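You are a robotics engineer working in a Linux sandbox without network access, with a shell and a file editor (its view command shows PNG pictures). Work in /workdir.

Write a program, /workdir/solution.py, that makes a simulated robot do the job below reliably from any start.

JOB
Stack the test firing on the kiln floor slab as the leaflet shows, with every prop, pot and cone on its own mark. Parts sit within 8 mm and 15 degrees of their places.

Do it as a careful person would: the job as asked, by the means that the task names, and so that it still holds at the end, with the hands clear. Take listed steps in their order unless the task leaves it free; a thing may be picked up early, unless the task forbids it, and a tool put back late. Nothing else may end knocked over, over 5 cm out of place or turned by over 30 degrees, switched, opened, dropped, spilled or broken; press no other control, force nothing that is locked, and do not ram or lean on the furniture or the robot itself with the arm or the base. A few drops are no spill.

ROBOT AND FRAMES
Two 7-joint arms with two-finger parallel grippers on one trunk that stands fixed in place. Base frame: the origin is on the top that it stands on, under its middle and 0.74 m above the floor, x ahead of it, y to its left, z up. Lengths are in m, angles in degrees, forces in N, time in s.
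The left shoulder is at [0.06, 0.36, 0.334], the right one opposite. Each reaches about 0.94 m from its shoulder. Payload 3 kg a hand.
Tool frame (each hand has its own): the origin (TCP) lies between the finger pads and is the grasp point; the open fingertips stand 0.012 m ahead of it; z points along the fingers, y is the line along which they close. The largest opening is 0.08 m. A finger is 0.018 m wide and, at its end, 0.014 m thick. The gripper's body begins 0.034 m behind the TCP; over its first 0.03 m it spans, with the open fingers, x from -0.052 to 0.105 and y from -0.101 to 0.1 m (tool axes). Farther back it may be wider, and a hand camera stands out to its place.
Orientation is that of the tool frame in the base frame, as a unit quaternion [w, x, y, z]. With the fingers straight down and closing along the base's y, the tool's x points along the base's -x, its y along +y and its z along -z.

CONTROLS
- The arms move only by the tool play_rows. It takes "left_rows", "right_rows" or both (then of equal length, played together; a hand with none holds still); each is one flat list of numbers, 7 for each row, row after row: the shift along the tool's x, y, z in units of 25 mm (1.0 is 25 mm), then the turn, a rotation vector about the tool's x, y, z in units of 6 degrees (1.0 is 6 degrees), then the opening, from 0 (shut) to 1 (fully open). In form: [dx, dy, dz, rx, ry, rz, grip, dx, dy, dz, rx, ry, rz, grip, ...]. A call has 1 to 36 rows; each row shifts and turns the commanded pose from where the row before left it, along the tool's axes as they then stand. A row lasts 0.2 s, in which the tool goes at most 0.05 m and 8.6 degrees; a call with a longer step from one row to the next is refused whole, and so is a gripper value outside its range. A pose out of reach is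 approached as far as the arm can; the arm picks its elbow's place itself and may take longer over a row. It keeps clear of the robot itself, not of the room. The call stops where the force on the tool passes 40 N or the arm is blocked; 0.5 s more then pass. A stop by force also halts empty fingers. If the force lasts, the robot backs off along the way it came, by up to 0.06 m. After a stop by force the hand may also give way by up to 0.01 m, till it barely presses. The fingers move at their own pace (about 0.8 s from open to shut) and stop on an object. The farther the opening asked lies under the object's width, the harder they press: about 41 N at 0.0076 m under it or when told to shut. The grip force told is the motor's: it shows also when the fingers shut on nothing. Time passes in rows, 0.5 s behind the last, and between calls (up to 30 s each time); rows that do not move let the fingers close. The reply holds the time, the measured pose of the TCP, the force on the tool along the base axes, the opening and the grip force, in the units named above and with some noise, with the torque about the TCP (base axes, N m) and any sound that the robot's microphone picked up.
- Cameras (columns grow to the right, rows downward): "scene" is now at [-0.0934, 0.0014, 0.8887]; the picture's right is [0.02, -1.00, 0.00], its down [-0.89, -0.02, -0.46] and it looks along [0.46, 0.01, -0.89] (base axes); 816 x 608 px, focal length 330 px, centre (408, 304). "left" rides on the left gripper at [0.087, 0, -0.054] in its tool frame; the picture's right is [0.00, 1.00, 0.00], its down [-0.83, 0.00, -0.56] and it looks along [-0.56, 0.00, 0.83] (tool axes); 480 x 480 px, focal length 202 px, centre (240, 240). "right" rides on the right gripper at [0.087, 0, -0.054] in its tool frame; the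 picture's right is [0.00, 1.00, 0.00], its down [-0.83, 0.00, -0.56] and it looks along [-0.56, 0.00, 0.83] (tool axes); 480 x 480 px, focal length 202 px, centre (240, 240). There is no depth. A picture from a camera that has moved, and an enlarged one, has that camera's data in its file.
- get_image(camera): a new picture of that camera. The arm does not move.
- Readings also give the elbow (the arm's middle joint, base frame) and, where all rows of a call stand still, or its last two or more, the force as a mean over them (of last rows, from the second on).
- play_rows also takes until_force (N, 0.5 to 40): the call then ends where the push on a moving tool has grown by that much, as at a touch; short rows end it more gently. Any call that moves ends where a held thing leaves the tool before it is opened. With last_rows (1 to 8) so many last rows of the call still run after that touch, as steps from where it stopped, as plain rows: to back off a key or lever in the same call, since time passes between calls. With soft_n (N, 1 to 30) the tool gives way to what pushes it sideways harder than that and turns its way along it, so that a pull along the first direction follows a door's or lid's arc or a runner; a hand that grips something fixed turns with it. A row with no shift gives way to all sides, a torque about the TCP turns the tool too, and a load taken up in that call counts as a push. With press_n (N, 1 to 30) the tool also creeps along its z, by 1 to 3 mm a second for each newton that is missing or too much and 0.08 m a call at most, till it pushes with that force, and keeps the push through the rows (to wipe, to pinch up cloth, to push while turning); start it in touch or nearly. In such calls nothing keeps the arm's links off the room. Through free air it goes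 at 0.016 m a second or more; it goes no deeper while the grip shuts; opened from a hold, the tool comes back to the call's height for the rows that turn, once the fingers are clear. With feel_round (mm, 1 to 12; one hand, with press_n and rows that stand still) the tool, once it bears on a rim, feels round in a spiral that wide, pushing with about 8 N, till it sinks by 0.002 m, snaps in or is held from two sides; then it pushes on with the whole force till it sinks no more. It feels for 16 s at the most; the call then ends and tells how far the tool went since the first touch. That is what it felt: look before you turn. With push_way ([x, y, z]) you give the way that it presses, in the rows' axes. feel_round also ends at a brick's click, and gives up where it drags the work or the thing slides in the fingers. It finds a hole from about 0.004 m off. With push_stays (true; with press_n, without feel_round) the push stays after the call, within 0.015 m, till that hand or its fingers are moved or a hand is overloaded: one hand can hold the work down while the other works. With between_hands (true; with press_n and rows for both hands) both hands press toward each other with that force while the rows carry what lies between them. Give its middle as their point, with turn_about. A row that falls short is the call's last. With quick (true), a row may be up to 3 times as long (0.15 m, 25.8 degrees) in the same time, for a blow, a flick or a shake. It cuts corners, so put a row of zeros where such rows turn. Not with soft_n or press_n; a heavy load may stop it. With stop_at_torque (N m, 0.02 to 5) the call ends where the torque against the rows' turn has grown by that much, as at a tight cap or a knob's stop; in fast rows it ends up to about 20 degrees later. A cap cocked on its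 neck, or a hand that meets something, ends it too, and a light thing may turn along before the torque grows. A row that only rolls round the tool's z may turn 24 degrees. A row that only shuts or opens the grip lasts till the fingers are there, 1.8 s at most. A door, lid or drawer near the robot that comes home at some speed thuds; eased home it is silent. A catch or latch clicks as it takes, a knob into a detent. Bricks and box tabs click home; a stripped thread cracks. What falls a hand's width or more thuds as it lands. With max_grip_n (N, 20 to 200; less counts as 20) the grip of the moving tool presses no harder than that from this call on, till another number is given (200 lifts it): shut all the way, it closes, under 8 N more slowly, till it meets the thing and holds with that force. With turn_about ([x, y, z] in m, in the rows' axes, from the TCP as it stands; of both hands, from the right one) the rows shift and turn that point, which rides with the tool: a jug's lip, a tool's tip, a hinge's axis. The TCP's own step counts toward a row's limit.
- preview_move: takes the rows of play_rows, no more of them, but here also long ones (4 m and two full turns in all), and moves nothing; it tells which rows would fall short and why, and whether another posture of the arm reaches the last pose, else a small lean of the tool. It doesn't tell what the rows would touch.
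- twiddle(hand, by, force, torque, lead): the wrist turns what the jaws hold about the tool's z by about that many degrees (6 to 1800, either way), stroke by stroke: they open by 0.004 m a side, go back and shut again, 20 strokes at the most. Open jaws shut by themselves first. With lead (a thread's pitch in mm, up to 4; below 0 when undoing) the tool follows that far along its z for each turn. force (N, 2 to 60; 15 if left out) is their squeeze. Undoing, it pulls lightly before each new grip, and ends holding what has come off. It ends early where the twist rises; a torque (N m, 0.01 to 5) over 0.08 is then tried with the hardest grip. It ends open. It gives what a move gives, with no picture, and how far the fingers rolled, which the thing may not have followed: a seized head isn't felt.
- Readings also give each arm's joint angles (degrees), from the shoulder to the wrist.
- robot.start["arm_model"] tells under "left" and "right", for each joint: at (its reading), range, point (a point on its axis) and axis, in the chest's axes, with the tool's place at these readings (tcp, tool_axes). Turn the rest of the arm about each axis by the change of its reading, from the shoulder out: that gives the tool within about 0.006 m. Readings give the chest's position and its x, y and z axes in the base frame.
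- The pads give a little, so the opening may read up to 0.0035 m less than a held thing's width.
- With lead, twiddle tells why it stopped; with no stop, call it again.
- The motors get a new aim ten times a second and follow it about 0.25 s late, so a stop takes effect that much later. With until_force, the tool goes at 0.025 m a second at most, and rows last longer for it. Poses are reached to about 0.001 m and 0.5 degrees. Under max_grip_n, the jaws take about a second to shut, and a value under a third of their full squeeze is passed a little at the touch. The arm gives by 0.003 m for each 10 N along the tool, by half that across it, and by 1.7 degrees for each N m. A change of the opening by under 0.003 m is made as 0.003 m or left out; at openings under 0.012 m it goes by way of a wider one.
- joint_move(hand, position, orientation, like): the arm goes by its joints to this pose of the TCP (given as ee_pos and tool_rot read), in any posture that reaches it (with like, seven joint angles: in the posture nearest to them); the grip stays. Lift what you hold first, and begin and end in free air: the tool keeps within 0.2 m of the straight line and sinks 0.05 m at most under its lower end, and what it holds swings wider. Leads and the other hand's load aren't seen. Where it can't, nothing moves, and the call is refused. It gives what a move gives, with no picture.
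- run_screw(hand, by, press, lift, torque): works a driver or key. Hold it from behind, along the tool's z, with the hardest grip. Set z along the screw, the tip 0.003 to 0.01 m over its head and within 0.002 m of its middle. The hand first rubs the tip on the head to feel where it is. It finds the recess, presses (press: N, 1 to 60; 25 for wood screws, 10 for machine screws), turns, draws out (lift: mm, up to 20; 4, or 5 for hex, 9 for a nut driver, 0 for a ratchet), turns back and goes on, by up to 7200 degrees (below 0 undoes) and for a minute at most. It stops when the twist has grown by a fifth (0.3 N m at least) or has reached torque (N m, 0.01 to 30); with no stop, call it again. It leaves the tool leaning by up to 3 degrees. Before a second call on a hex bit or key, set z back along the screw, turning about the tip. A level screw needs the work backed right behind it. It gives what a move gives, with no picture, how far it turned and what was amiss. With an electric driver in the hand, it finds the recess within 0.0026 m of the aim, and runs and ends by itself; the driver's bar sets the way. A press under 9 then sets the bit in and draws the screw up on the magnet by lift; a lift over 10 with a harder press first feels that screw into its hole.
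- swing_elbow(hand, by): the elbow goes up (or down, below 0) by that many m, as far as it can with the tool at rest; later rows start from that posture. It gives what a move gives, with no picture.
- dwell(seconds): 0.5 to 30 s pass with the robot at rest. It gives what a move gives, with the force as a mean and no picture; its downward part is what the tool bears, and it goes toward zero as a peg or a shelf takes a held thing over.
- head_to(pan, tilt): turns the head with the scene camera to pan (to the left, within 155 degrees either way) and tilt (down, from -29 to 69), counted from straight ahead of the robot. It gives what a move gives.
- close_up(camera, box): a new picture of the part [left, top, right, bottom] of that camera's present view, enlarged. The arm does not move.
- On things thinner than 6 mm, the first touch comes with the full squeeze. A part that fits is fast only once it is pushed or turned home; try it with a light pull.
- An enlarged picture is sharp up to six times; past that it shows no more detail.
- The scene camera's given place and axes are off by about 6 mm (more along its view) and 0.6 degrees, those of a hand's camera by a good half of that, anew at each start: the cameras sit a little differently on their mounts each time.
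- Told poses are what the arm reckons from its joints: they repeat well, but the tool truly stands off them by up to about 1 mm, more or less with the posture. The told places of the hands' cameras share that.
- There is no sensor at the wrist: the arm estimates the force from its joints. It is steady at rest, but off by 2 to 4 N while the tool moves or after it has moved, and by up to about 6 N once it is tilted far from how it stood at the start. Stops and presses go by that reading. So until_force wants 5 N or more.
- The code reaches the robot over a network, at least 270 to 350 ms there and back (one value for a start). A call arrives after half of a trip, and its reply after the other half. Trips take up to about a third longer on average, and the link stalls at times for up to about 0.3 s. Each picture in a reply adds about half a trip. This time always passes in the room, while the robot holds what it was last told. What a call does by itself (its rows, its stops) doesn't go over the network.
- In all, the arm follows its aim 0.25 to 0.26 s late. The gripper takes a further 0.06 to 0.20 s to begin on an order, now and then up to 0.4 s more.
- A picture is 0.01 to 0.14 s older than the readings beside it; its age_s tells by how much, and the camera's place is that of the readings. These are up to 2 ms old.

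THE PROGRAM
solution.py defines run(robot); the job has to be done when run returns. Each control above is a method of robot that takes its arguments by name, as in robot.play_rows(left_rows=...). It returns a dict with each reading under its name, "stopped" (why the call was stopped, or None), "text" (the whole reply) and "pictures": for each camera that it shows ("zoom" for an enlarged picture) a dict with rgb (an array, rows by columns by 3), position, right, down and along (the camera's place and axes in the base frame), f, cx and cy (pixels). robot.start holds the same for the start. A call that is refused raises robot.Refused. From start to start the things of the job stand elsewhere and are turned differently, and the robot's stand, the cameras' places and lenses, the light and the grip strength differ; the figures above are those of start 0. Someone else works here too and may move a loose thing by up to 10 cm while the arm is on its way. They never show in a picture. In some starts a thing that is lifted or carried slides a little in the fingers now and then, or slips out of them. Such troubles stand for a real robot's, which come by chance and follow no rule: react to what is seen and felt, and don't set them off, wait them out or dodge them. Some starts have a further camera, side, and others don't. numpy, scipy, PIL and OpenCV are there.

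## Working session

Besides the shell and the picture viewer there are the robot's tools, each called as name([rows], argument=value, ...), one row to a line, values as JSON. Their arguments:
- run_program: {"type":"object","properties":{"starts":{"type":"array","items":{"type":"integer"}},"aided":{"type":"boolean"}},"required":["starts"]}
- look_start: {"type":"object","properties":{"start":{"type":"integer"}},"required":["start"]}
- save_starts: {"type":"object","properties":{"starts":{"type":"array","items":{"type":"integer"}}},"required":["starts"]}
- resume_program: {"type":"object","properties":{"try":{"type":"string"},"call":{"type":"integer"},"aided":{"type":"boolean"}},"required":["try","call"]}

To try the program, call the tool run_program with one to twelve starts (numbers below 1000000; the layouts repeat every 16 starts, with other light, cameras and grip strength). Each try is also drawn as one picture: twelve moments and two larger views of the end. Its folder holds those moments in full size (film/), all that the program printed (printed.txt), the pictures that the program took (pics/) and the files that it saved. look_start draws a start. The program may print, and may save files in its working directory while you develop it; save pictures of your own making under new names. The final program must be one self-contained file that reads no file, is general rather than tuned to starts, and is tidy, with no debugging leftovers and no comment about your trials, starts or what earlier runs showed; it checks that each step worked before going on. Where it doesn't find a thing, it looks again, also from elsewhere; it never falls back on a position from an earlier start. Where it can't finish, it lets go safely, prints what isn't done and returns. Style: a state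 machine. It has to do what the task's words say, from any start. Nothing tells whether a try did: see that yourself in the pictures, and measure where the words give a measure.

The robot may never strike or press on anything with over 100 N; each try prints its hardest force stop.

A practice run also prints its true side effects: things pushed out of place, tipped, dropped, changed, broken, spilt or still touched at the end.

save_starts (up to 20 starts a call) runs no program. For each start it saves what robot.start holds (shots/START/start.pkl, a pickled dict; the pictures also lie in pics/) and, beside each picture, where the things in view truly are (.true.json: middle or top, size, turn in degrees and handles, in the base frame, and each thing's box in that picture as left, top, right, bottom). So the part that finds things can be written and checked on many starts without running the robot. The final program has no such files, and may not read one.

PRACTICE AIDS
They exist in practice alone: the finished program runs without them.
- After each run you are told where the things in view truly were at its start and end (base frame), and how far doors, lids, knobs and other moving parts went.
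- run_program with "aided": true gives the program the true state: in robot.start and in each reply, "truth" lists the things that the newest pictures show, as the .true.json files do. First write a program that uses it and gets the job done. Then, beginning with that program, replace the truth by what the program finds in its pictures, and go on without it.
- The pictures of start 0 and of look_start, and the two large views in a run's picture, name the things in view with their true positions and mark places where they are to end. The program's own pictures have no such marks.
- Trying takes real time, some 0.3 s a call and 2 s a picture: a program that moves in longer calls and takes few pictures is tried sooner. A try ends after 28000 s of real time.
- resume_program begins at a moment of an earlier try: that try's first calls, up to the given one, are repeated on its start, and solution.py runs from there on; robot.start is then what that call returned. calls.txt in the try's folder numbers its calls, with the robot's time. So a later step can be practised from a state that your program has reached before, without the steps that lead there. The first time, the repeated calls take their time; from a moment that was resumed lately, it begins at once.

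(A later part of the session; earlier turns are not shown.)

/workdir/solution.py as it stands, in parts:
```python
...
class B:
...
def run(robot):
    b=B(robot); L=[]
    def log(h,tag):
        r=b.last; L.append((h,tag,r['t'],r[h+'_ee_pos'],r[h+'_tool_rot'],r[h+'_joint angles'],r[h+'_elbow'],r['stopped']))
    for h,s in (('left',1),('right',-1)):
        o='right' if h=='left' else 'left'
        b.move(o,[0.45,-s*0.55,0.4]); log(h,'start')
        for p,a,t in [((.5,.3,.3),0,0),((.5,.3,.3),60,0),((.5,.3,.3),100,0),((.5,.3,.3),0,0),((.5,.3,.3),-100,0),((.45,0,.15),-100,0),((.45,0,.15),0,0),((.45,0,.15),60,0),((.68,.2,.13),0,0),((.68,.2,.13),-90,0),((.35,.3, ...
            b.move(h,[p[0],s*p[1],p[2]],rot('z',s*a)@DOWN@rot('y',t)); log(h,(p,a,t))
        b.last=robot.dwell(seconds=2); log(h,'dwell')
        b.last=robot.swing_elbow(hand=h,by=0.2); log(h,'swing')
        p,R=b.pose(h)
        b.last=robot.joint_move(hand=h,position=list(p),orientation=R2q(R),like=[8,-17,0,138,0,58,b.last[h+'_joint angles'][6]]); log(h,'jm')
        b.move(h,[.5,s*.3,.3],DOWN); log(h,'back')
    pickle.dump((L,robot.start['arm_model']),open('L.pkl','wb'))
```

View /workdir/dev/m.jpg

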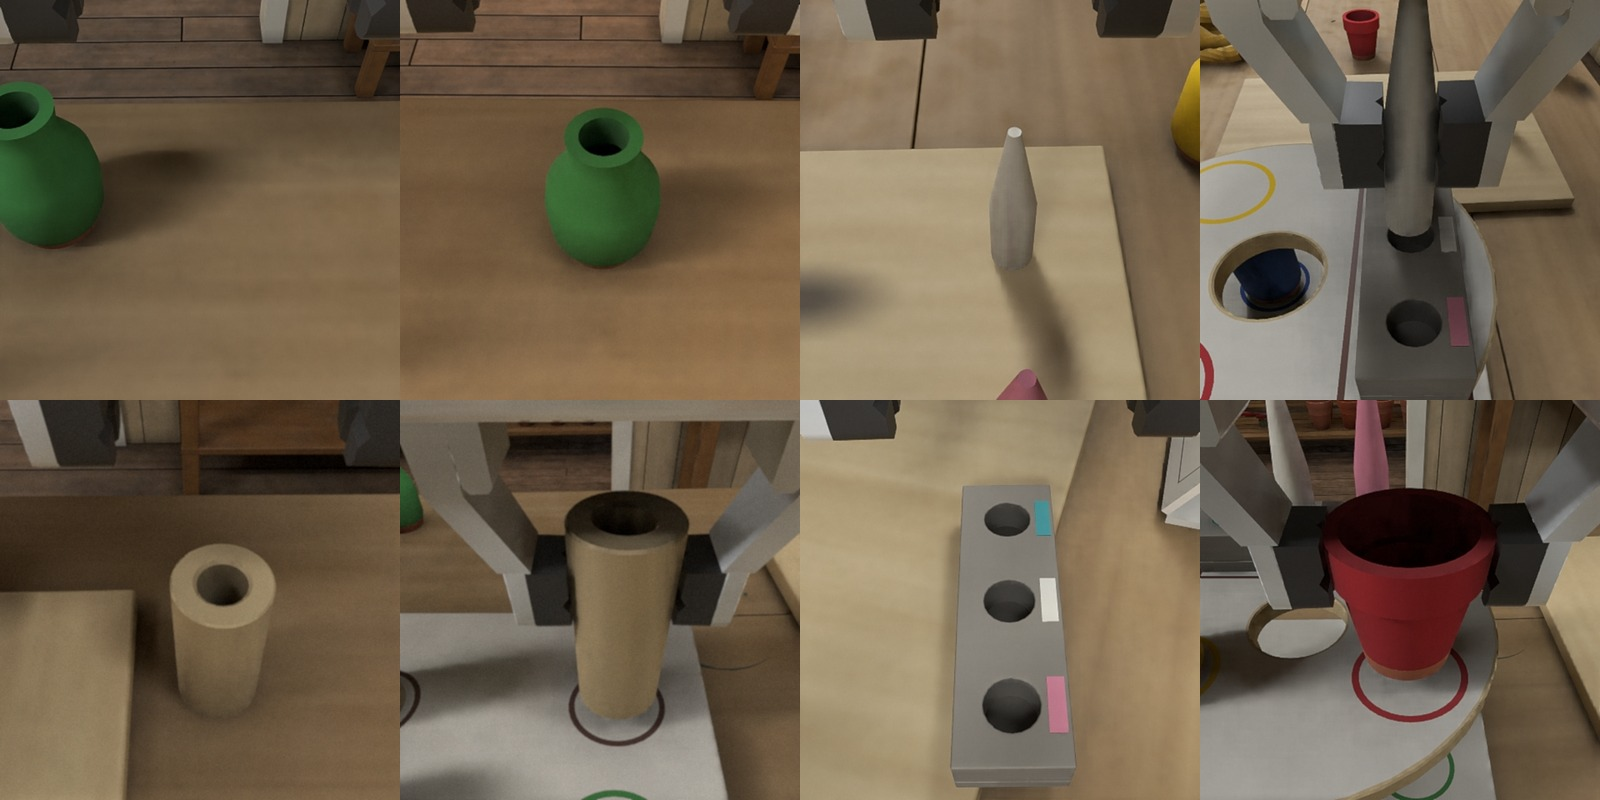

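```bash
cd /workdir; mkdir -p src
cat > build.sh <<'EOF'
cd /workdir; cat src/1*.py src/2*.py src/3*.py src/4*.py src/5*.py src/6*.py 2>/dev/null > dev/sol.py; cp dev/sol.py solution.py
EOF
cat > src/1_shapes.py <<'EOF'
"""Stacks the test firing on the kiln floor slab, in the order of the leaflet.

Things are found by fitting their known shapes to edges in the hand cameras' pictures.
Every grasp and path is checked against a model of the table's contents, and every
placing is looked at afterwards. The state machine is the class Job at the end.

Poses are 4 x 4 matrices in the base frame; lengths are in m and angles in degrees.
"""
from collections import namedtuple
from enum import Enum, auto
from functools import cached_property, lru_cache
from itertools import product

import cv2
import numpy as np
from scipy.optimize import least_squares
from scipy.spatial import ConvexHull
from scipy.spatial.transform import Rotation

MM = 0.001
X, Y, Z = np.eye(3)


# ---------------------------------------------------------------- geometry

def pose(position=(0, 0, 0), rotation=np.eye(3)):
    result = np.eye(4)
    result[:3, :3], result[:3, 3] = rotation, position
    return result


def turn(axis, degrees):
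    return Rotation.from_rotvec(np.multiply.outer(np.radians(degrees), axis)).as_matrix()


def inverse(frame):
    return np.linalg.inv(frame)


def apply(frame, points):
    """Points given in a frame (or in each of a stack of frames), in the frame's parent."""
    return points @ np.swapaxes(frame[..., :3, :3], -1, -2) + frame[..., None, :3, 3]


def shifted(frame, by):
    result = np.array(frame)
    result[..., :3, 3] += by
    return result


def length(vectors):
    return np.linalg.norm(vectors, axis=-1)


def unit(vectors):
    return vectors / np.maximum(length(vectors), 1e-12)[..., None]


def dot(a, b):
    return np.sum(a * b, axis=-1)


def angle(a, b):
    return np.degrees(np.arccos(np.clip(dot(unit(a), unit(b)), -1, 1)))


def wrap(degrees, middle=0.0):
    return (degrees - middle + 180) % 360 - 180 + middle


def heading(vector):
    return np.degrees(np.arctan2(vector[..., 1], vector[..., 0]))


def swing(a, b):
    """The least rotation that takes direction a to direction b."""
    return turn(unit(np.cross(a, b) + 1e-9 * Y), angle(a, b))


def levelled(frame):
    return pose(frame[:3, 3], swing(frame[:3, 2], Z) @ frame[:3, :3])


def distance(a, b):
    return length(a[..., :3, 3] - b[..., :3, 3])


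def grid(*axes):
    return np.stack(np.meshgrid(*axes, indexing="ij"), -1).reshape(-1, len(axes)).astype(float)


def spaced(start, end, gap):
    return np.linspace(start, end, int(np.ceil(np.linalg.norm(np.subtract(end, start)) / gap)) + 1)


class Solid:
    """A convex body, held as the planes around it."""

    def __init__(self, points):
        hull = ConvexHull(points)
        self.corners = points[hull.vertices]
        self.planes = np.unique(hull.equations.round(5), axis=0)
        self.low, self.high = points.min(0), points.max(0)

    def gap(self, points):
        """A lower bound of each point's distance; below zero inside."""
        sides = np.maximum(np.maximum(self.low - points, points - self.high), 0)
        planes = (points @ self.planes[:, :3].T + self.planes[:, 3]).max(-1)
        return np.where(planes > 0, np.maximum(planes, length(sides)), planes)

    def covers(self, points, margin=0.0):
        """Which points lie within the upright sides, seen from above."""
        sides = self.planes[np.abs(self.planes[:, 2]) < 0.3]
        return (points[:, :2] @ sides[:, :2].T + sides[:, 2] * self.high[2] + sides[:, 3]).max(1) < margin

    def hides(self, points, eye):
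        rays = eye - points
        start = points @ self.planes[:, :3].T + self.planes[:, 3] - 0.6 * MM
        slope = unit(rays) @ self.planes[:, :3].T + 1e-12
        enter = np.where(slope < 0, -start / slope, -np.inf).max(1)
        leave = np.where(slope > 0, -start / slope, np.inf).min(1)
        return np.maximum(enter, 4 * MM) < np.minimum(leave, length(rays))


# ---------------------------------------------------------------- shapes
# An outline is an array with one row for each point of an edge: the point, the edge's
# direction, a weight, and for a printed line half its width. A shape's origin is its middle.

def edge_rows(points, directions, weight=1.0, half_width=0.0):
    rows = np.empty((len(points), 8))
    rows[:, :3], rows[:, 3:6], rows[:, 6], rows[:, 7] = points, directions, weight, half_width
    return rows


def circle(centre, radius, weight=1.0, half_width=0.0):
    around = np.linspace(0, 2 * np.pi, int(np.clip(np.pi * radius / MM, 10, 72)), endpoint=False)
    out = np.outer(np.cos(around), X) + np.outer(np.sin(around), Y)
    return edge_rows(centre + radius * out, np.cross(Z, out), weight, half_width)


def segment(a, b, weight=1.0, half_width=0.0):
    count = int(np.clip(length(b - a) / (2 * MM), 1, 36))
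    return edge_rows(a + np.outer((np.arange(count) + 0.5) / count, b - a), unit(b - a), weight, half_width)


class Shape:
    """What all shapes share: marks on top, and coloured patches on the surface."""
    round = False
    marks = np.empty((0, 8))
    spots = ()

    def outline(self, eye):
        rows = self.edges(eye)
        return np.vstack([rows, self.marks]) if eye[2] > self.height / 2 else rows

    def patches(self, eye):
        """Pairs of a colour and the points that show it to this eye."""
        return self.faces(eye) + (list(self.spots) if eye[2] > self.height / 2 else [])

    def rest_height(self, rotation):
        return -(self.hull @ rotation[2]).min()


class Turned(Shape):
    """A round shape, from its outer and inner profile: (radius, height) in mm, upward."""
    round = True

    def __init__(self, outer, inner, colour, foot=0.0):
        self.height = outer[-1][1] * MM
        self.outer = np.array(outer) * MM - [0, self.height / 2]
        self.inner = np.array(inner or [(0, outer[-1][1])]) * MM - [0, self.height / 2]
        self.colour, self.foot = colour, foot * MM - self.height / 2
        self.radius = self.outer[:, 0].max()
        bore = self.inner[0, 0] if self.inner[0, 1] == self.outer[0, 1] else 0.0
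        self.profile = np.vstack([[bore, -self.height / 2], self.outer, self.inner[::-1]])
        self.normals = unit(np.diff(self.profile, axis=0))[:, ::-1] * [1, -1]
        spokes = turn(Z, np.arange(0, 360, 22.5)) @ X
        self.hull = np.vstack([spokes * r + Z * z for r, z in self.outer])
        levels = spaced(-self.height / 2, self.height / 2, 12 * MM)
        self.skin = np.vstack([circle(Z * z, self.radius_at(z))[::1 if self.radius > 0.03 else 3, :3] for z in levels])
        self.rings = [circle(Z * z, r) for r, z in self.profile]
        samples = [(spokes * r + Z * z, spokes * normal[0] + Z * normal[1])
                   for a, b, normal in zip(self.profile, self.profile[1:], self.normals) if normal[0] > -0.5
                   for r, z in spaced(a, b, min(4 * MM, length(b - a) / 2))[1:-1:2]]
        self.samples, self.sample_normals = (np.vstack(part) for part in zip(*samples))

    def radius_at(self, z):
        return np.interp(z, self.outer[:, 1], self.outer[:, 0], left=0, right=0)

    def unshaded(self, points, eye):
        steps = np.arange(2, 50, 1.5)[:, None, None] * MM
        probes = points + steps * unit(eye - points)
        r, z = np.hypot(probes[..., 0], probes[..., 1]), probes[..., 2]
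        hollow = np.interp(z, self.inner[:, 1], self.inner[:, 0], left=-1)
        return ~((r < self.radius_at(z) - 0.05 * MM) & (r > hollow)).any(0)

    def edges(self, eye):
        parts = []
        bored = self.profile[0, 0] > 0
        normals = np.vstack([self.normals[-1], self.normals])
        for index, ((r, z), ring) in enumerate(zip(self.profile[:-1], self.rings)):
            before, after = normals[index], normals[index + 1]
            if index or bored:
                sight = np.c_[ring[:, :2] @ eye[:2] / r - r, np.full(len(ring), eye[2] - z)]
                first, second = sight @ before > 0, sight @ after > 0
                if before[0] * after[1] > before[1] * after[0]:
                    parts.append(ring[first != second])
                if (before @ after < 0.5 and before[0] > -0.5) or (index == 0) or abs(z - self.foot) < 1e-6:
                    parts.append(ring[first & second] * [1, 1, 1, 1, 1, 1, 0.6, 1])
            if after[0] > 0.1:
                cosine = (after[0] * r - after[1] * (eye[2] - z)) / (after[0] * length(eye[:2]) + 1e-9)
                if abs(cosine) < 1:
                    top = self.profile[index + 1]
                    for side in np.radians(heading(eye)) + np.array([-1, 1]) * np.arccos(cosine):
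                        out = np.array([np.cos(side), np.sin(side), 0])
                        parts.append(segment(out * r + Z * z, out * top[0] + Z * top[1]))
        rows = np.vstack(parts)
        return rows[self.unshaded(rows[:, :3], eye)]

    def faces(self, eye):
        points = self.samples[dot(unit(eye - self.samples), self.sample_normals) > 0.35]
        points = points[self.unshaded(points, eye)]
        bare = points[:, 2] < self.foot - 1e-6
        return [(self.colour, points[~bare]), ("clay", points[bare])]


class Block(Shape):
    """A box, from its size in mm."""

    def __init__(self, size, colour, weight=1.0):
        self.half = np.array(size) * MM / 2
        self.height, self.radius, self.colour = size[2] * MM, length(self.half[:2]), colour
        self.hull = grid(*[(-h, h) for h in self.half])
        lattice = grid(*[spaced(-h, h, max(7 * MM, h / 6)) for h in self.half])
        self.skin = lattice[(np.abs(lattice) > self.half - 1e-6).any(1)]
        sides = [sign * axis for axis in (X, Y, Z) for sign in (-1, 1)]
        self.rims = [(a, b, segment((a + b - np.cross(a, b)) * self.half, (a + b + np.cross(a, b)) * self.half, weight))
                     for index, a in enumerate(sides) for b in sides[:index] if a @ b == 0]
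        inside = grid(*[(-0.75, -0.3, 0.3, 0.75)] * 3)
        self.sides = [(side, np.unique(inside * (side == 0) + side, axis=0) * self.half) for side in sides]

    def facing(self, side, eye):
        return side @ unit(eye - side * self.half)

    def edges(self, eye):
        seen = [((self.facing(a, eye) > 0) * 1 + (self.facing(b, eye) > 0), rows) for a, b, rows in self.rims]
        return np.vstack([np.empty((0, 8))] + [rows * [1, 1, 1, 1, 1, 1, 1 / count, 1] for count, rows in seen if count])

    def faces(self, eye):
        area = [self.facing(side, eye) / abs(side @ self.half) for side, _ in self.sides]
        return [(self.colour, self.sides[np.argmax(area)][1])]


def print_rings(shape, rings):
    """Adds printed rings, given as (colour, x, y, radius) in mm, to a shape's top."""
    for colour, x, y, radius in rings:
        ring = circle(np.array([x * MM, y * MM, shape.height / 2 + 0.3 * MM]), radius * MM, half_width=1.1 * MM)
        shape.marks = np.vstack([shape.marks, ring])


SLAB_RINGS = [("blue", -27, 47, 18.2), ("green", -27, -47, 18.2),
              ("prop", -56, 0, 17.7), ("prop", 28, 48.5, 17.7), ("prop", 28, -48.5, 17.7)]
SHELF_RINGS = [("yellow", -26, 42, 18.2), ("red", -26, -42, 18.2)]
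HOLDER_MARK = 46
CONE_HOLES = [("teal", 30), ("white", 0), ("pink", -30)]
HOLE_DEPTH = 11 * MM


def make_slab():
    slab = Block((170, 170, 18), "grey", weight=0.2)
    print_rings(slab, SLAB_RINGS)
    return slab


def make_shelf():
    shelf = Turned([(74.8, 0), (74.8, 8)], [(18, 0), (18, 8)], "grey")
    shelf.round = False
    for ring in shelf.rings:
        ring[:, 6] = 0.3
    print_rings(shelf, SHELF_RINGS)
    corners = np.array([[HOLDER_MARK + 17.3 * x, 48.2 * y, 4.3] for x, y in ((-1, -1), (-1, 1), (1, 1), (1, -1))]) * MM
    frame = [segment(corners[k - 1], corners[k], half_width=0.75 * MM) for k in range(4)]
    shelf.marks = np.vstack([shelf.marks] + frame)
    return shelf


def make_holder():
    holder = Block((28, 90, 16), "grey", weight=0.5)
    holder.marks = np.vstack([circle(np.array([0, y, 8]) * MM, 7.05 * MM, weight=1.5) for _, y in CONE_HOLES])
    holder.spots = [(colour, grid([10.7, 12], y + np.array([-4, -1.5, 1.5, 4]), [8]) * MM)
                    for colour, y in CONE_HOLES if colour != "white"]
    return holder


CONE_PROFILE = [(5.6, 0), (6.25, 1), (6.25, 27), (1.6, 56)]
SHAPES = {
    "slab": make_slab(),
    "shelf": make_shelf(),
    "holder": make_holder(),
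    "board": Block((270, 200, 9), "wood"),
    "leaflet": Block((297, 420, 3), "grey"),
    "prop": Turned([(14, 0), (14, 60)], [(7, 0), (7, 60)], "wood"),
    "blue": Turned([(12.5, 0), (14.5, 4), (16.2, 40)], [(0, 4), (11.5, 4.1), (13, 40)], "blue", foot=4),
    "green": Turned([(11, 0), (14, 4), (16.5, 14), (16.5, 20), (14, 30), (8.5, 38), (9.5, 47)],
                    [(0, 4), (6, 4.1), (6.3, 47)], "green", foot=4),
    "yellow": Turned([(14.3, 0), (16.2, 4), (15.3, 31), (12.8, 35), (13.7, 42)],
                     [(0, 4), (10.4, 4.1), (10.6, 42)], "yellow", foot=4),
    "red": Turned([(13, 0), (13.6, 4), (17, 27.9), (18.7, 28), (19, 38)], [(0, 4), (11, 4.1), (16, 38)], "red", foot=4),
    **{colour: Turned(CONE_PROFILE, None, colour) for colour, _ in CONE_HOLES},
}


EOF
cat > src/2_vision.py <<'EOF'
# ---------------------------------------------------------------- vision

# Hue, greatest departure from it, and least and greatest saturation, with the slab as white.
COLOURS = {
    "blue": (222, 22, 0.4, 1), "green": (125, 28, 0.35, 1), "teal": (178, 22, 0.25, 1),
    "yellow": (47, 10, 0.66, 1), "red": (356, 14, 0.58, 1), "pink": (344, 22, 0.18, 0.62),
    "clay": (17, 15, 0.4, 0.9), "wood": (38, 18, 0.15, 0.66),
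    "white": (0, 180, 0, 0.27), "grey": (0, 180, 0, 0.22),
}
CAMERA_ON_TOOL = pose((0.087, 0, -0.054), turn(Y, -34.2) @ turn(Z, 90))

# How far a fit may move a pose: along x, y, z in m and about them in radians.
FREE = np.array([0.01, 0.01, 0.01, 0.3, 0.3, 0.3])
LEVEL = np.array([0.01, 0.01, 0.01, 1e-5, 1e-5, 0.3])
SLIDING = np.array([0.01, 0.01, 1e-6, 1e-5, 1e-5, 0.3])

Sighting = namedtuple("Sighting", "pose edges colour seen")
Edges = namedtuple("Edges", "points pixels normals weights found scale share")


def finger_solids(tool, opening):
    """The parts of a gripper that stand in its own camera's view."""
    parts = [grid((-0.021, 0.021), (-0.1, 0.1), (-0.1, -0.034))]
    for side in (-1, 1):
        for section in ([(0, 12), (15, 12), (15, -6), (0, -6)],
                        [(6, -6), (15, -6), (27, -25), (27, -36), (10, -36), (10, -23)]):
            parts.append(np.array([[x * MM, side * (opening / 2 + y * MM), z * MM]
                                   for y, z in section for x in (-9.5, 9.5)]))
    return [Solid(apply(tool, part)) for part in parts]


def told_pose(picture):
    axes = np.array([picture["right"], picture["down"], picture["along"]]).T
    return pose(picture["position"], Rotation.from_matrix(axes).as_matrix())


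class Camera:
    """What is learnt about a hand's camera: how it sits, and what white looks like."""

    def __init__(self):
        self.mount = np.eye(4)
        self.offset = np.zeros(3)
        self.white = np.ones(3, np.float32)


class View:
    """A picture from a hand's camera, with the means to project into it."""

    def __init__(self, picture, camera, opening):
        self.picture, self.camera, self.opening = picture, camera, opening
        self.told = shifted(told_pose(picture), -camera.offset)
        self.tool = self.told @ inverse(CAMERA_ON_TOOL)
        self.frame = self.told @ camera.mount
        self.eye = self.frame[:3, 3]
        self.focal = picture["f"]
        self.centre = np.array([picture["cx"], picture["cy"]]) - 0.5
        self.size = np.array(picture["rgb"].shape[1::-1])
        self.gripper = finger_solids(self.tool, opening)
        self.cache = {}

    def renewed(self):
        return View(self.picture, self.camera, self.opening)

    def project(self, points, frame=None):
        frame = self.frame if frame is None else frame
        local = (points - frame[:3, 3]) @ frame[:3, :3]
        return local[..., :2] * (self.focal / np.maximum(local[..., 2:], 1e-3)) + self.centre

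    def shows(self, points, blockers=(), border=3):
        pixels = self.project(points)
        shown = ((pixels > border) & (pixels < self.size - 1 - border)).all(1)
        for solid in [*self.gripper, *blockers]:
            corners = self.project(solid.corners)
            near = shown & ((pixels > corners.min(0) - 9) & (pixels < corners.max(0) + 9)).all(1)
            if near.any():
                shown[near] = ~solid.hides(points[near], self.eye)
        return shown

    @cached_property
    def smooth(self):
        return cv2.GaussianBlur(self.picture["rgb"].astype(np.float32), (0, 0), 0.8) / self.camera.white

    @cached_property
    def features(self):
        """Log brightness, two colour contrasts, and the log of the darkest channel."""
        red, green, blue = cv2.split(np.log(self.smooth + 12))
        return cv2.merge([(red + green + blue) / 3, red - green, green - blue, np.minimum(np.minimum(red, green), blue)])

    @cached_property
    def faintest(self):
        """The weakest step that counts as an edge in this picture's grain."""
        steps = length(self.features[::3, 2:, :3] - self.features[::3, :-2, :3])
        return max(0.018, 1.5 * float(np.percentile(steps, 40)))

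    def mask(self, colour):
        if colour not in self.cache:
            hue, saturation, _ = cv2.split(cv2.cvtColor(self.smooth + 1, cv2.COLOR_RGB2HSV))
            middle, spread, least, most = COLOURS[colour]
            self.cache[colour] = (np.abs(wrap(hue - middle)) <= spread) & (saturation >= least) & (saturation <= most)
        return self.cache[colour]

    def edge_maps(self, slack):
        """For eight directions, how clearly an edge lies within so many pixels (0 to 255)."""
        if slack not in self.cache:
            if slack:
                disc = cv2.getStructuringElement(cv2.MORPH_ELLIPSE, (2 * slack + 1,) * 2)
                maps = [cv2.GaussianBlur(cv2.dilate(sharp, disc), (0, 0), 0.6 * slack) for sharp in self.edge_maps(0)]
            else:
                du, dv = (cv2.Sobel(self.features[..., :3], -1, k, 1 - k, scale=0.25) for k in (1, 0))
                uu, uv, vv = dot(du, du), dot(du, dv), dot(dv, dv)
                whole = uu + vv + 1e-9
                strength = 255 * whole / (whole + (1.8 * self.faintest) ** 2)
                maps = [(strength * ((uu * c * c + 2 * uv * c * s + vv * s * s) / whole) ** 6).astype(np.uint8)
                        for c, s, _ in (turn(Z, np.arange(8) * 22.5) @ X).tolist()]
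            self.cache[slack] = np.array(maps)
        return self.cache[slack]

    def index(self, points):
        """Where points fall in the flattened picture."""
        pixels = np.clip(self.project(points) + 0.5, 0, self.size - 1).astype(np.int32)
        return pixels[..., 1] * self.size[0] + pixels[..., 0]

    def trace(self, shape, frame):
        """A shape's outline rows, their places in the room, and their normals in the picture."""
        rows = shape.outline((self.eye - frame[:3, 3]) @ frame[:3, :3])
        points = apply(frame, rows[:, :3])
        along = unit(self.project(apply(frame, rows[:, :3] + 1e-4 * rows[:, 3:6])) - self.project(points))
        return rows, points, along[:, ::-1] * [1, -1]


def find_edges(shape, frame, view, reach, blockers):
    """Seeks the picture's edges within reach of the outline of a shape at this pose."""
    rows, points, normals = view.trace(shape, frame)
    shown = view.shows(points, blockers)
    if shown.sum() < 8:
        return None
    share = rows[shown, 6].sum() / rows[:, 6].sum()
    rows, points, normals = rows[shown], points[shown], normals[shown]
    pixels = view.project(points)
    scale = (points - view.eye) @ view.frame[:3, 2] / view.focal
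    span = int(np.clip(reach / np.median(scale), 3, 40))
    steps = np.arange(-span - 2, span + 3)
    aside = normals[:, ::-1] * [1, -1] * np.clip(0.5 * MM / scale, 1, 3)[:, None]

    def slopes(middle):
        line = middle[:, None] + steps[:, None] * normals[:, None]
        values = sum(cv2.remap(view.features, (line + k * aside[:, None]).astype(np.float32), None,
                               cv2.INTER_LINEAR, borderMode=cv2.BORDER_REPLICATE) for k in (-1, 0, 1)) / 3
        return values[:, 2:] - values[:, :-2]

    strength = length(slopes(pixels)[..., :3])
    printed = rows[:, 7] > 0
    if printed.any():
        border = view.project(apply(frame, rows[:, :3] + rows[:, 7:] * np.cross(Z, rows[:, 3:6])))
        half = np.maximum(np.abs(dot(border - pixels, normals)), 1)[:, None] * normals
        falling, rising = -slopes(pixels - half)[..., 3], slopes(pixels + half)[..., 3]
        strength[printed] = np.sqrt(np.maximum(falling, 0) * np.maximum(rising, 0))[printed]
    before, peak, after = strength[:, :-2], strength[:, 1:-1], strength[:, 2:]
    offsets = steps[2:-2] + 0.5 * (after - before) / np.maximum(2 * peak - before - after, 1e-6)
    worth = (peak >= before) & (peak > after) & (peak > view.faintest)
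    worth = worth * peak / (peak + 4 * view.faintest) * np.exp(-(steps[2:-2] / span) ** 2)
    best = np.arange(len(rows)), worth.argmax(1)
    found = worth[best] > 0
    return Edges(rows[:, :3], pixels + (found * offsets[best])[:, None] * normals, normals, rows[:, 6], found, scale, share)


def misfit(edges, frame, view, camera_frame=None):
    """How far each edge point lies from the outline, in m."""
    return dot(edges.pixels - view.project(apply(frame, edges.points), camera_frame), edges.normals) * edges.scale


def fit(shape, start, views, freedom, blockers=(), reach=4 * MM, axes=np.eye(3)):
    """Moves a pose, as far as freedom (along these axes) lets it, till the outline lies on edges."""
    frame, moved = start, np.zeros(6)
    while True:
        matches = [(view, find_edges(shape, frame, view, reach, blockers)) for view in views]
        matches = [(view, edges) for view, edges in matches if edges]
        views = [view for view, _ in matches]
        for _ in range(3):
            stiffness, pull = np.diag(freedom ** -2.0), -moved / freedom ** 2
            for view, edges in matches:
                points = apply(frame, edges.points)
                slant = dot(edges.normals, edges.pixels - view.centre) / view.focal
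                way = np.c_[edges.normals, -slant] @ view.frame[:3, :3].T
                slope = np.c_[way @ axes, np.cross(points - frame[:3, 3], way) @ axes]
                error = misfit(edges, frame, view)
                weight = edges.weights * edges.found / np.maximum(edges.scale, 0.3 * MM) ** 2
                weight /= (1 + (error / np.maximum(reach / 2, 1.5 * edges.scale)) ** 2) ** 2
                stiffness += slope.T @ (slope * weight[:, None])
                pull += slope.T @ (weight * error)
            moved += np.linalg.solve(stiffness, pull)
            frame = pose(start[:3, 3] + axes @ moved[:3], Rotation.from_rotvec(axes @ moved[3:]).as_matrix() @ start[:3, :3])
        if reach < 1.0 * MM:
            return judge(shape, frame, views, blockers)
        reach *= 0.65


def judge(shape, frame, views, blockers=()):
    """What share of the outline lies on edges, what share has the right colour, and how much is in view."""
    edge_hits, colour_hits, seen = np.zeros(2), np.zeros(2), 0.0
    for view in views:
        edges = find_edges(shape, frame, view, 1 * MM, blockers)
        if edges is None:
            continue
        seen = max(seen, edges.share)
        close = edges.found & (np.abs(misfit(edges, frame, view)) < np.maximum(0.5 * MM, 1.3 * edges.scale))
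        edge_hits += edges.weights @ close, edges.weights.sum()
        for colour, points in shape.patches((view.eye - frame[:3, 3]) @ frame[:3, :3]):
            points = apply(frame, points)
            points = points[view.shows(points, blockers)]
            colour_hits += view.mask(colour).ravel()[view.index(points)].sum(), len(points)
    return Sighting(frame, edge_hits[0] / max(edge_hits[1], 1), colour_hits[0] / max(colour_hits[1], 1), seen)


def thinned(rows, count):
    return rows[np.linspace(0, len(rows) - 1, min(count, len(rows))).astype(int)]


def scan(shape, rotations, places, views, step, blockers=(), count=6):
    """Tries a shape resting on each place in each rotation; gives the likeliest poses."""
    shown = np.array([view.shows(places + Z * shape.rest_height(rotations[0]), blockers) for view in views])
    ranges = [length(view.eye - places[seen]).min() for view, seen in zip(views, shown) if seen.any()]
    if not ranges:
        return []
    tinted = np.zeros(len(places))
    for view, seen in zip(views, shown):
        near = cv2.dilate(view.mask(shape.colour).astype(np.uint8), np.ones((int(0.016 * view.focal / view.eye[2]),) * 2))
        tinted += seen * near.ravel()[view.index(places + Z * shape.rest_height(rotations[0]))]
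    likely = tinted > 0.55 * np.maximum(shown.sum(0), 1)
    places, shown = places[likely], shown[:, likely]
    cells = np.floor(places[:, :2] / (0.3 * min(ranges))) @ [1, 1000]
    leads = []
    for cell, rotation in product(np.unique(cells), rotations):
        inside = cells == cell
        middles = places[inside] + Z * shape.rest_height(rotation)
        frame = pose(middles.mean(0), rotation)
        total = np.zeros(len(middles))
        for view, seen in zip(views, shown[:, inside]):
            if seen.any():
                total[seen] += likeness(shape, frame, middles[seen] - frame[:3, 3], view, step)
        total /= shown[:, inside].sum(0) + 0.2
        for _ in range(min(count, 3)):
            best = total.argmax()
            leads.append((total[best], pose(middles[best], rotation)))
            total[length(middles - middles[best]) < 6 * step] = 0
    chosen = []
    for score, frame in sorted(leads, key=lambda lead: -lead[0]):
        if len(chosen) == count or score < 0.15:
            break
        axis = 2 if shape.round else 0
        if all(distance(frame, other) > 5 * step or angle(frame[:3, axis], other[:3, axis]) > 40 for other in chosen):
            chosen.append(frame)
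    return chosen


def likeness(shape, frame, shifts, view, step):
    """A quick score from 0 to 1 for a shape at a pose moved by each of the shifts."""
    rows, points, normals = view.trace(shape, frame)
    picked = np.searchsorted(np.cumsum(rows[:, 6]), (np.arange(48) + 0.5) / 48 * rows[:, 6].sum())
    layers = np.round(heading(normals[picked]) / 22.5).astype(int) % 8 * view.size.prod()
    depth = (frame[:3, 3] + shifts.mean(0) - view.eye) @ view.frame[:3, 2]
    maps = view.edge_maps(2 ** int(np.clip(np.log2(0.9 * step * view.focal / depth), 0, 4)))
    edges = maps.ravel()[layers + view.index(shifts[:, None] + points[picked])].mean(1) / 255
    tints = [view.mask(colour).ravel()[view.index(shifts[:, None] + apply(frame, thinned(patch, 1 + len(patch) // 4)))]
             for colour, patch in shape.patches((view.eye - frame[:3, 3]) @ frame[:3, :3])]
    tints = np.hstack(tints)
    return edges * (0.3 + 0.7 * tints.sum(1) / max(tints.shape[1], 1))


def calibrate(camera, sightings):
    """Finds how a camera sits on its hand from views of the level slab; gives the slab's pose and the misfit."""
    slab = SHAPES["slab"]
    matches = [(view, find_edges(slab, frame, view, 1 * MM, ())) for view, frame in sightings]

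    def unpack(values):
        return (pose(values[:3], Rotation.from_rotvec(values[3:6]).as_matrix()),
                pose([*values[6:8], slab.height / 2], turn(Z, np.degrees(values[8]))))

    def errors(values):
        mount, frame = unpack(values)
        parts = [(misfit(edges, frame, view, view.told @ mount) * edges.weights)[edges.found] for view, edges in matches]
        return np.concatenate(parts + [values[:3] * 0.05, values[3:6] * 0.05]) / MM

    first = sightings[0][1]
    guess = np.r_[np.zeros(6), first[:2, 3], np.radians(heading(first[:3, 0]))]
    result = least_squares(errors, guess, loss="soft_l1", f_scale=0.5, x_scale=0.01)
    camera.mount, frame = unpack(result.x)
    return frame, np.median(np.abs(result.fun)) * MM


def balance_white(view, slab_pose):
    points = apply(slab_pose, grid(spaced(-0.07, 0.07, 0.01), spaced(-0.07, 0.07, 0.01), [0.009]))
    points = points[view.shows(points)]
    if len(points) > 50:
        white = np.median(view.picture["rgb"].reshape(-1, 3)[view.index(points)], axis=0)
        view.camera.white = (white / white.mean()).astype(np.float32)


EOF
cat > dev/lib.py <<'EOF'
import pickle,time,sys,glob,os
from sol import *
from PIL import Image
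np.set_printoptions(suppress=True,precision=2,linewidth=200)
KEY={'slab':'slab','prop':'prop','shelf':'shelf','green':'green','blue':'blue','red':'red','yellow brush':'yellow','holder':'holder','pink':'pink','white':'white','teal':'teal','board':'board','leaflet':'leaflet'}
def truths(T):
    out=[]
    for t in T:
        for k,v in KEY.items():
            if k in t['name']:
                if not any(o[0]==v and length(o[1][:3,3]-t['centre'])<0.005 for o in out):
                    out.append((v,pose(t['centre'],turn(Z,t['yaw']-90)),t.get('tilt',0)))
                break
    return out
def draw(view,items,scale=1,blockers=()):
    im=cv2.resize(view.picture['rgb'],None,fx=scale,fy=scale,interpolation=cv2.INTER_CUBIC)
    for shape,T in items:
        rows,P,n=view.trace(shape,T); ok=view.shows(P,blockers)
        for u in (view.project(P[ok])+.5)*scale-.5: cv2.circle(im,(int(u[0]*16),int(u[1]*16)),14,(255,0,255),-1,cv2.LINE_AA,4)
    return im
def sheet(ims,cols,out='dev/m.jpg',size=None):
    if size: ims=[cv2.resize(i,(size,size),interpolation=cv2.INTER_AREA) for i in ims]
    ims=list(ims)+[ims[0]*0]*(-len(ims)%cols)
    Image.fromarray(np.vstack([np.hstack(ims[i:i+cols]) for i in range(0,len(ims),cols)])).save(out,quality=90)
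def cal_cam(pics,slabT,verbose=False):
    cam=Camera()
    cam.offset=np.median([(told_pose(p)@inverse(CAMERA_ON_TOOL))[:3,3]-t for p,t in pics],axis=0)
    S=[]
    for p,t in pics:
        balance_white(View(p,cam,0.08),slabT); v=View(p,cam,0.08)
        pl=grid(spaced(-.025,.025,.002),spaced(-.025,.025,.002),[0])+slabT[:3,3]*[1,1,0]
        c=scan(SHAPES['slab'],[slabT[:3,:3]],pl,[v],0.004,count=1)
        s=fit(SHAPES['slab'],c[0],[v],FREE,reach=6*MM); S.append((v,s.pose))
        if verbose: print('  ',np.array(s[1:]))
    T,e=calibrate(cam,S)
    if verbose: print(cam.mount[:3,3]*1000,np.degrees(Rotation.from_matrix(cam.mount[:3,:3]).as_rotvec()),(T-slabT)[:3,3]*1000,e*1000,cam.white)
    return cam
EOF
cat > dev/t4.py <<'EOF'
from lib import *
OBS=[]
for s in (19,35,3,51):
    d=f'runs/008_start{s}/'
    L=lambda n:pickle.load(open(d+n+'.pkl','rb'))
    TT=truths(pickle.load(open(d+'cal_left_0.pkl','rb'))[1])
    slab=[t for t in TT if t[0]=='slab'][0][1]
    cams={h:cal_cam([(L(f'cal_{h}_{a}')[0],L(f'cal_{h}_{a}')[2]) for a in (-70,0,70)],slab,True) for h in ('left','right')}
    for n,h,dz,w in [('blue','right',28,32),('green','left',24,32),('yellow','left',28,30),('red','left',33,38),('prop0','right',46,28),('prop1','right',46,28),('prop2','right',46,28),('teal','left',28,12.3),('white','left',28,12.3),('pink','left',28,12.3)]:
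        k=n.rstrip('012'); sh=SHAPES[k]
        for suf in 'abs':
            if not os.path.exists(d+f'{n}_{suf}.pkl'): continue
            p,_,t,R=L(f'{n}_{suf}')
            v=View(p,cams['right' if suf=='s' else h],{'a':w+15,'b':w,'s':80}[suf]*MM)
            c={'a':t-[0,0,0.07],'b':t,'s':np.array([.55,.1,.36])}[suf]+Z*(sh.height/2-dz*MM)
            r=fit(sh,pose(c),[v],LEVEL)
            print(s,n,suf,(r.pose[:3,3]-c)*1000,np.array(r[1:]))
            if r.edges>0.45 and r.colour>0.5: OBS.append((k,suf,v.picture,v.camera,v.opening,r.pose,c))
pickle.dump(OBS,open('dev/obs.pkl','wb'))
EOF
sh build.sh; python3 dev/t4.py | head -64
```

```text
   [1.   1.   0.98]
   [1. 1. 1.]
   [0.99 1.   0.98]
[ 2.99  0.83 13.55] [-0.03  0.1   0.74] [-0.06 -0.    0.  ] 0.04887635669421743 [1.02 1.01 0.97]
   [1.   1.   0.99]
   [1. 1. 1.]
   [1.   1.   0.98]
[5.16 3.76 4.85] [0.11 0.33 0.06] [-0.19 -0.65  0.  ] 0.0293165805453654 [1.04 1.01 0.95]
19 blue a [-1.7  -1.33  2.23] [0.69 1.   1.  ]
19 blue b [ 1.75 -0.21 -0.49] [0.77 1.   1.  ]
19 green a [-33.3    0.9   39.82] [0.18 0.   1.  ]
19 green b [-1.58  0.94  0.24] [0.39 0.   0.94]
19 yellow a [-8.01  0.21 11.13] [0.55 0.74 1.  ]
19 yellow b [-9.25  0.26  2.31] [0.52 0.69 1.  ]
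19 yellow s [-0.43 -1.15  2.31] [0.74 1.   1.  ]
19 red a [ 4.   -0.93 -3.91] [0.43 1.   1.  ]
19 red b [ 1.41 -0.05 -1.09] [0.66 1.   1.  ]
19 red s [-0.5   4.81 -0.56] [0.8 1.  1. ]
19 prop0 a [ 2.77 -0.25 -3.24] [0.84 1.   1.  ]
19 prop0 b [-0.26  1.68 -1.  ] [0.93 1.   0.92]
19 prop1 a [ 4.09  0.18 -5.48] [0.57 1.   1.  ]
19 prop1 b [ 0.71 -0.29 -1.14] [0.95 0.92 0.93]
19 prop2 a [ 1.37 -1.84 -3.52] [0.96 1.   1.  ]
19 prop2 b [ 0.82 -0.23 -1.03] [0.88 1.   1.  ]
19 teal a [ 0.79  0.66 -0.4 ] [1. 1. 1.]
19 teal b [-0.32 -0.55  0.37] [0.95 1.   0.53]
19 white a [-0.03  0.91 -0.67] [0.99 1.   1.  ]
19 white b [-0.2  -0.07 -0.75] [0.97 1.   0.54]
19 pink a [-0.32  0.79 -0.48] [1. 1. 1.]
19 pink b [-0.01 -0.42  1.03] [0.94 0.97 0.49]
19 pink s [-1.26 -0.89  0.03] [0.97 0.98 1.  ]
   [1.   1.   0.99]
   [1. 1. 1.]
   [1.   1.   0.99]
[ 1.01 -3.2   3.99] [-0.26  0.06 -0.26] [-0.16  0.02  0.  ] 0.062359171450462 [1.08 1.01 0.92]
   [1.   1.   0.99]
   [1. 1. 1.]
   [1.   1.   0.99]
[-0.27 -4.14  2.7 ] [-0.04  0.34  0.01] [-0.87  0.76  0.  ] 0.055699680302644536 [1.03 1.02 0.95]
35 blue a [-5.26  1.05  3.53] [0.71 1.   1.  ]
35 blue b [ 1.78  0.17 -0.71] [0.73 1.   1.  ]
35 green a [-1.04 -1.17  0.89] [0.7 1.  1. ]
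35 green b [-3.25  0.27  1.51] [0.44 0.64 0.96]
35 yellow a [-3.8  -0.56  3.13] [0.48 1.   1.  ]
35 yellow b [ 0.22 -0.58 -0.48] [0.61 0.95 0.86]
35 yellow s [-1.61 -0.78  1.09] [0.71 1.   1.  ]
35 red a [-0.61 -0.61 -1.83] [0.65 1.   1.  ]
35 red b [ 0.44 -0.9  -1.01] [0.58 1.   0.98]
35 red s [-2.44  8.94 -0.82] [0.74 1.   1.  ]
35 prop0 a [ 2.68  0.84 -4.49] [0.43 1.   1.  ]
35 prop0 b [-0.12  1.5  -0.02] [0.9 1.  1. ]
35 prop1 a [ 0.97  0.83 -1.79] [0.49 1.   1.  ]
35 prop1 b [ 0.69  0.32 -0.65] [0.86 1.   0.95]
35 prop2 a [ 3.15  1.07 -3.53] [0.82 1.   1.  ]
35 prop2 b [0.24 0.18 0.14] [0.92 1.   1.  ]
35 teal a [  0.59 -11.34  17.69] [0.34 0.11 0.81]
35 teal b [0. 0. 0.] [0. 0. 0.]
35 white a [ 0.15  0.27 -0.76] [1. 1. 1.]
35 white b [0. 0. 0.] [0. 0. 0.]
35 pink a [-0.29  0.61 -1.56] [1. 1. 1.]
35 pink b [ -0.37 -14.5   10.46] [0.31 0.47 0.36]
35 pink s [  0.04 -45.48   0.96] [0.31 0.   1.  ]
   [1.   1.   0.99]
   [1.   0.94 1.  ]
```

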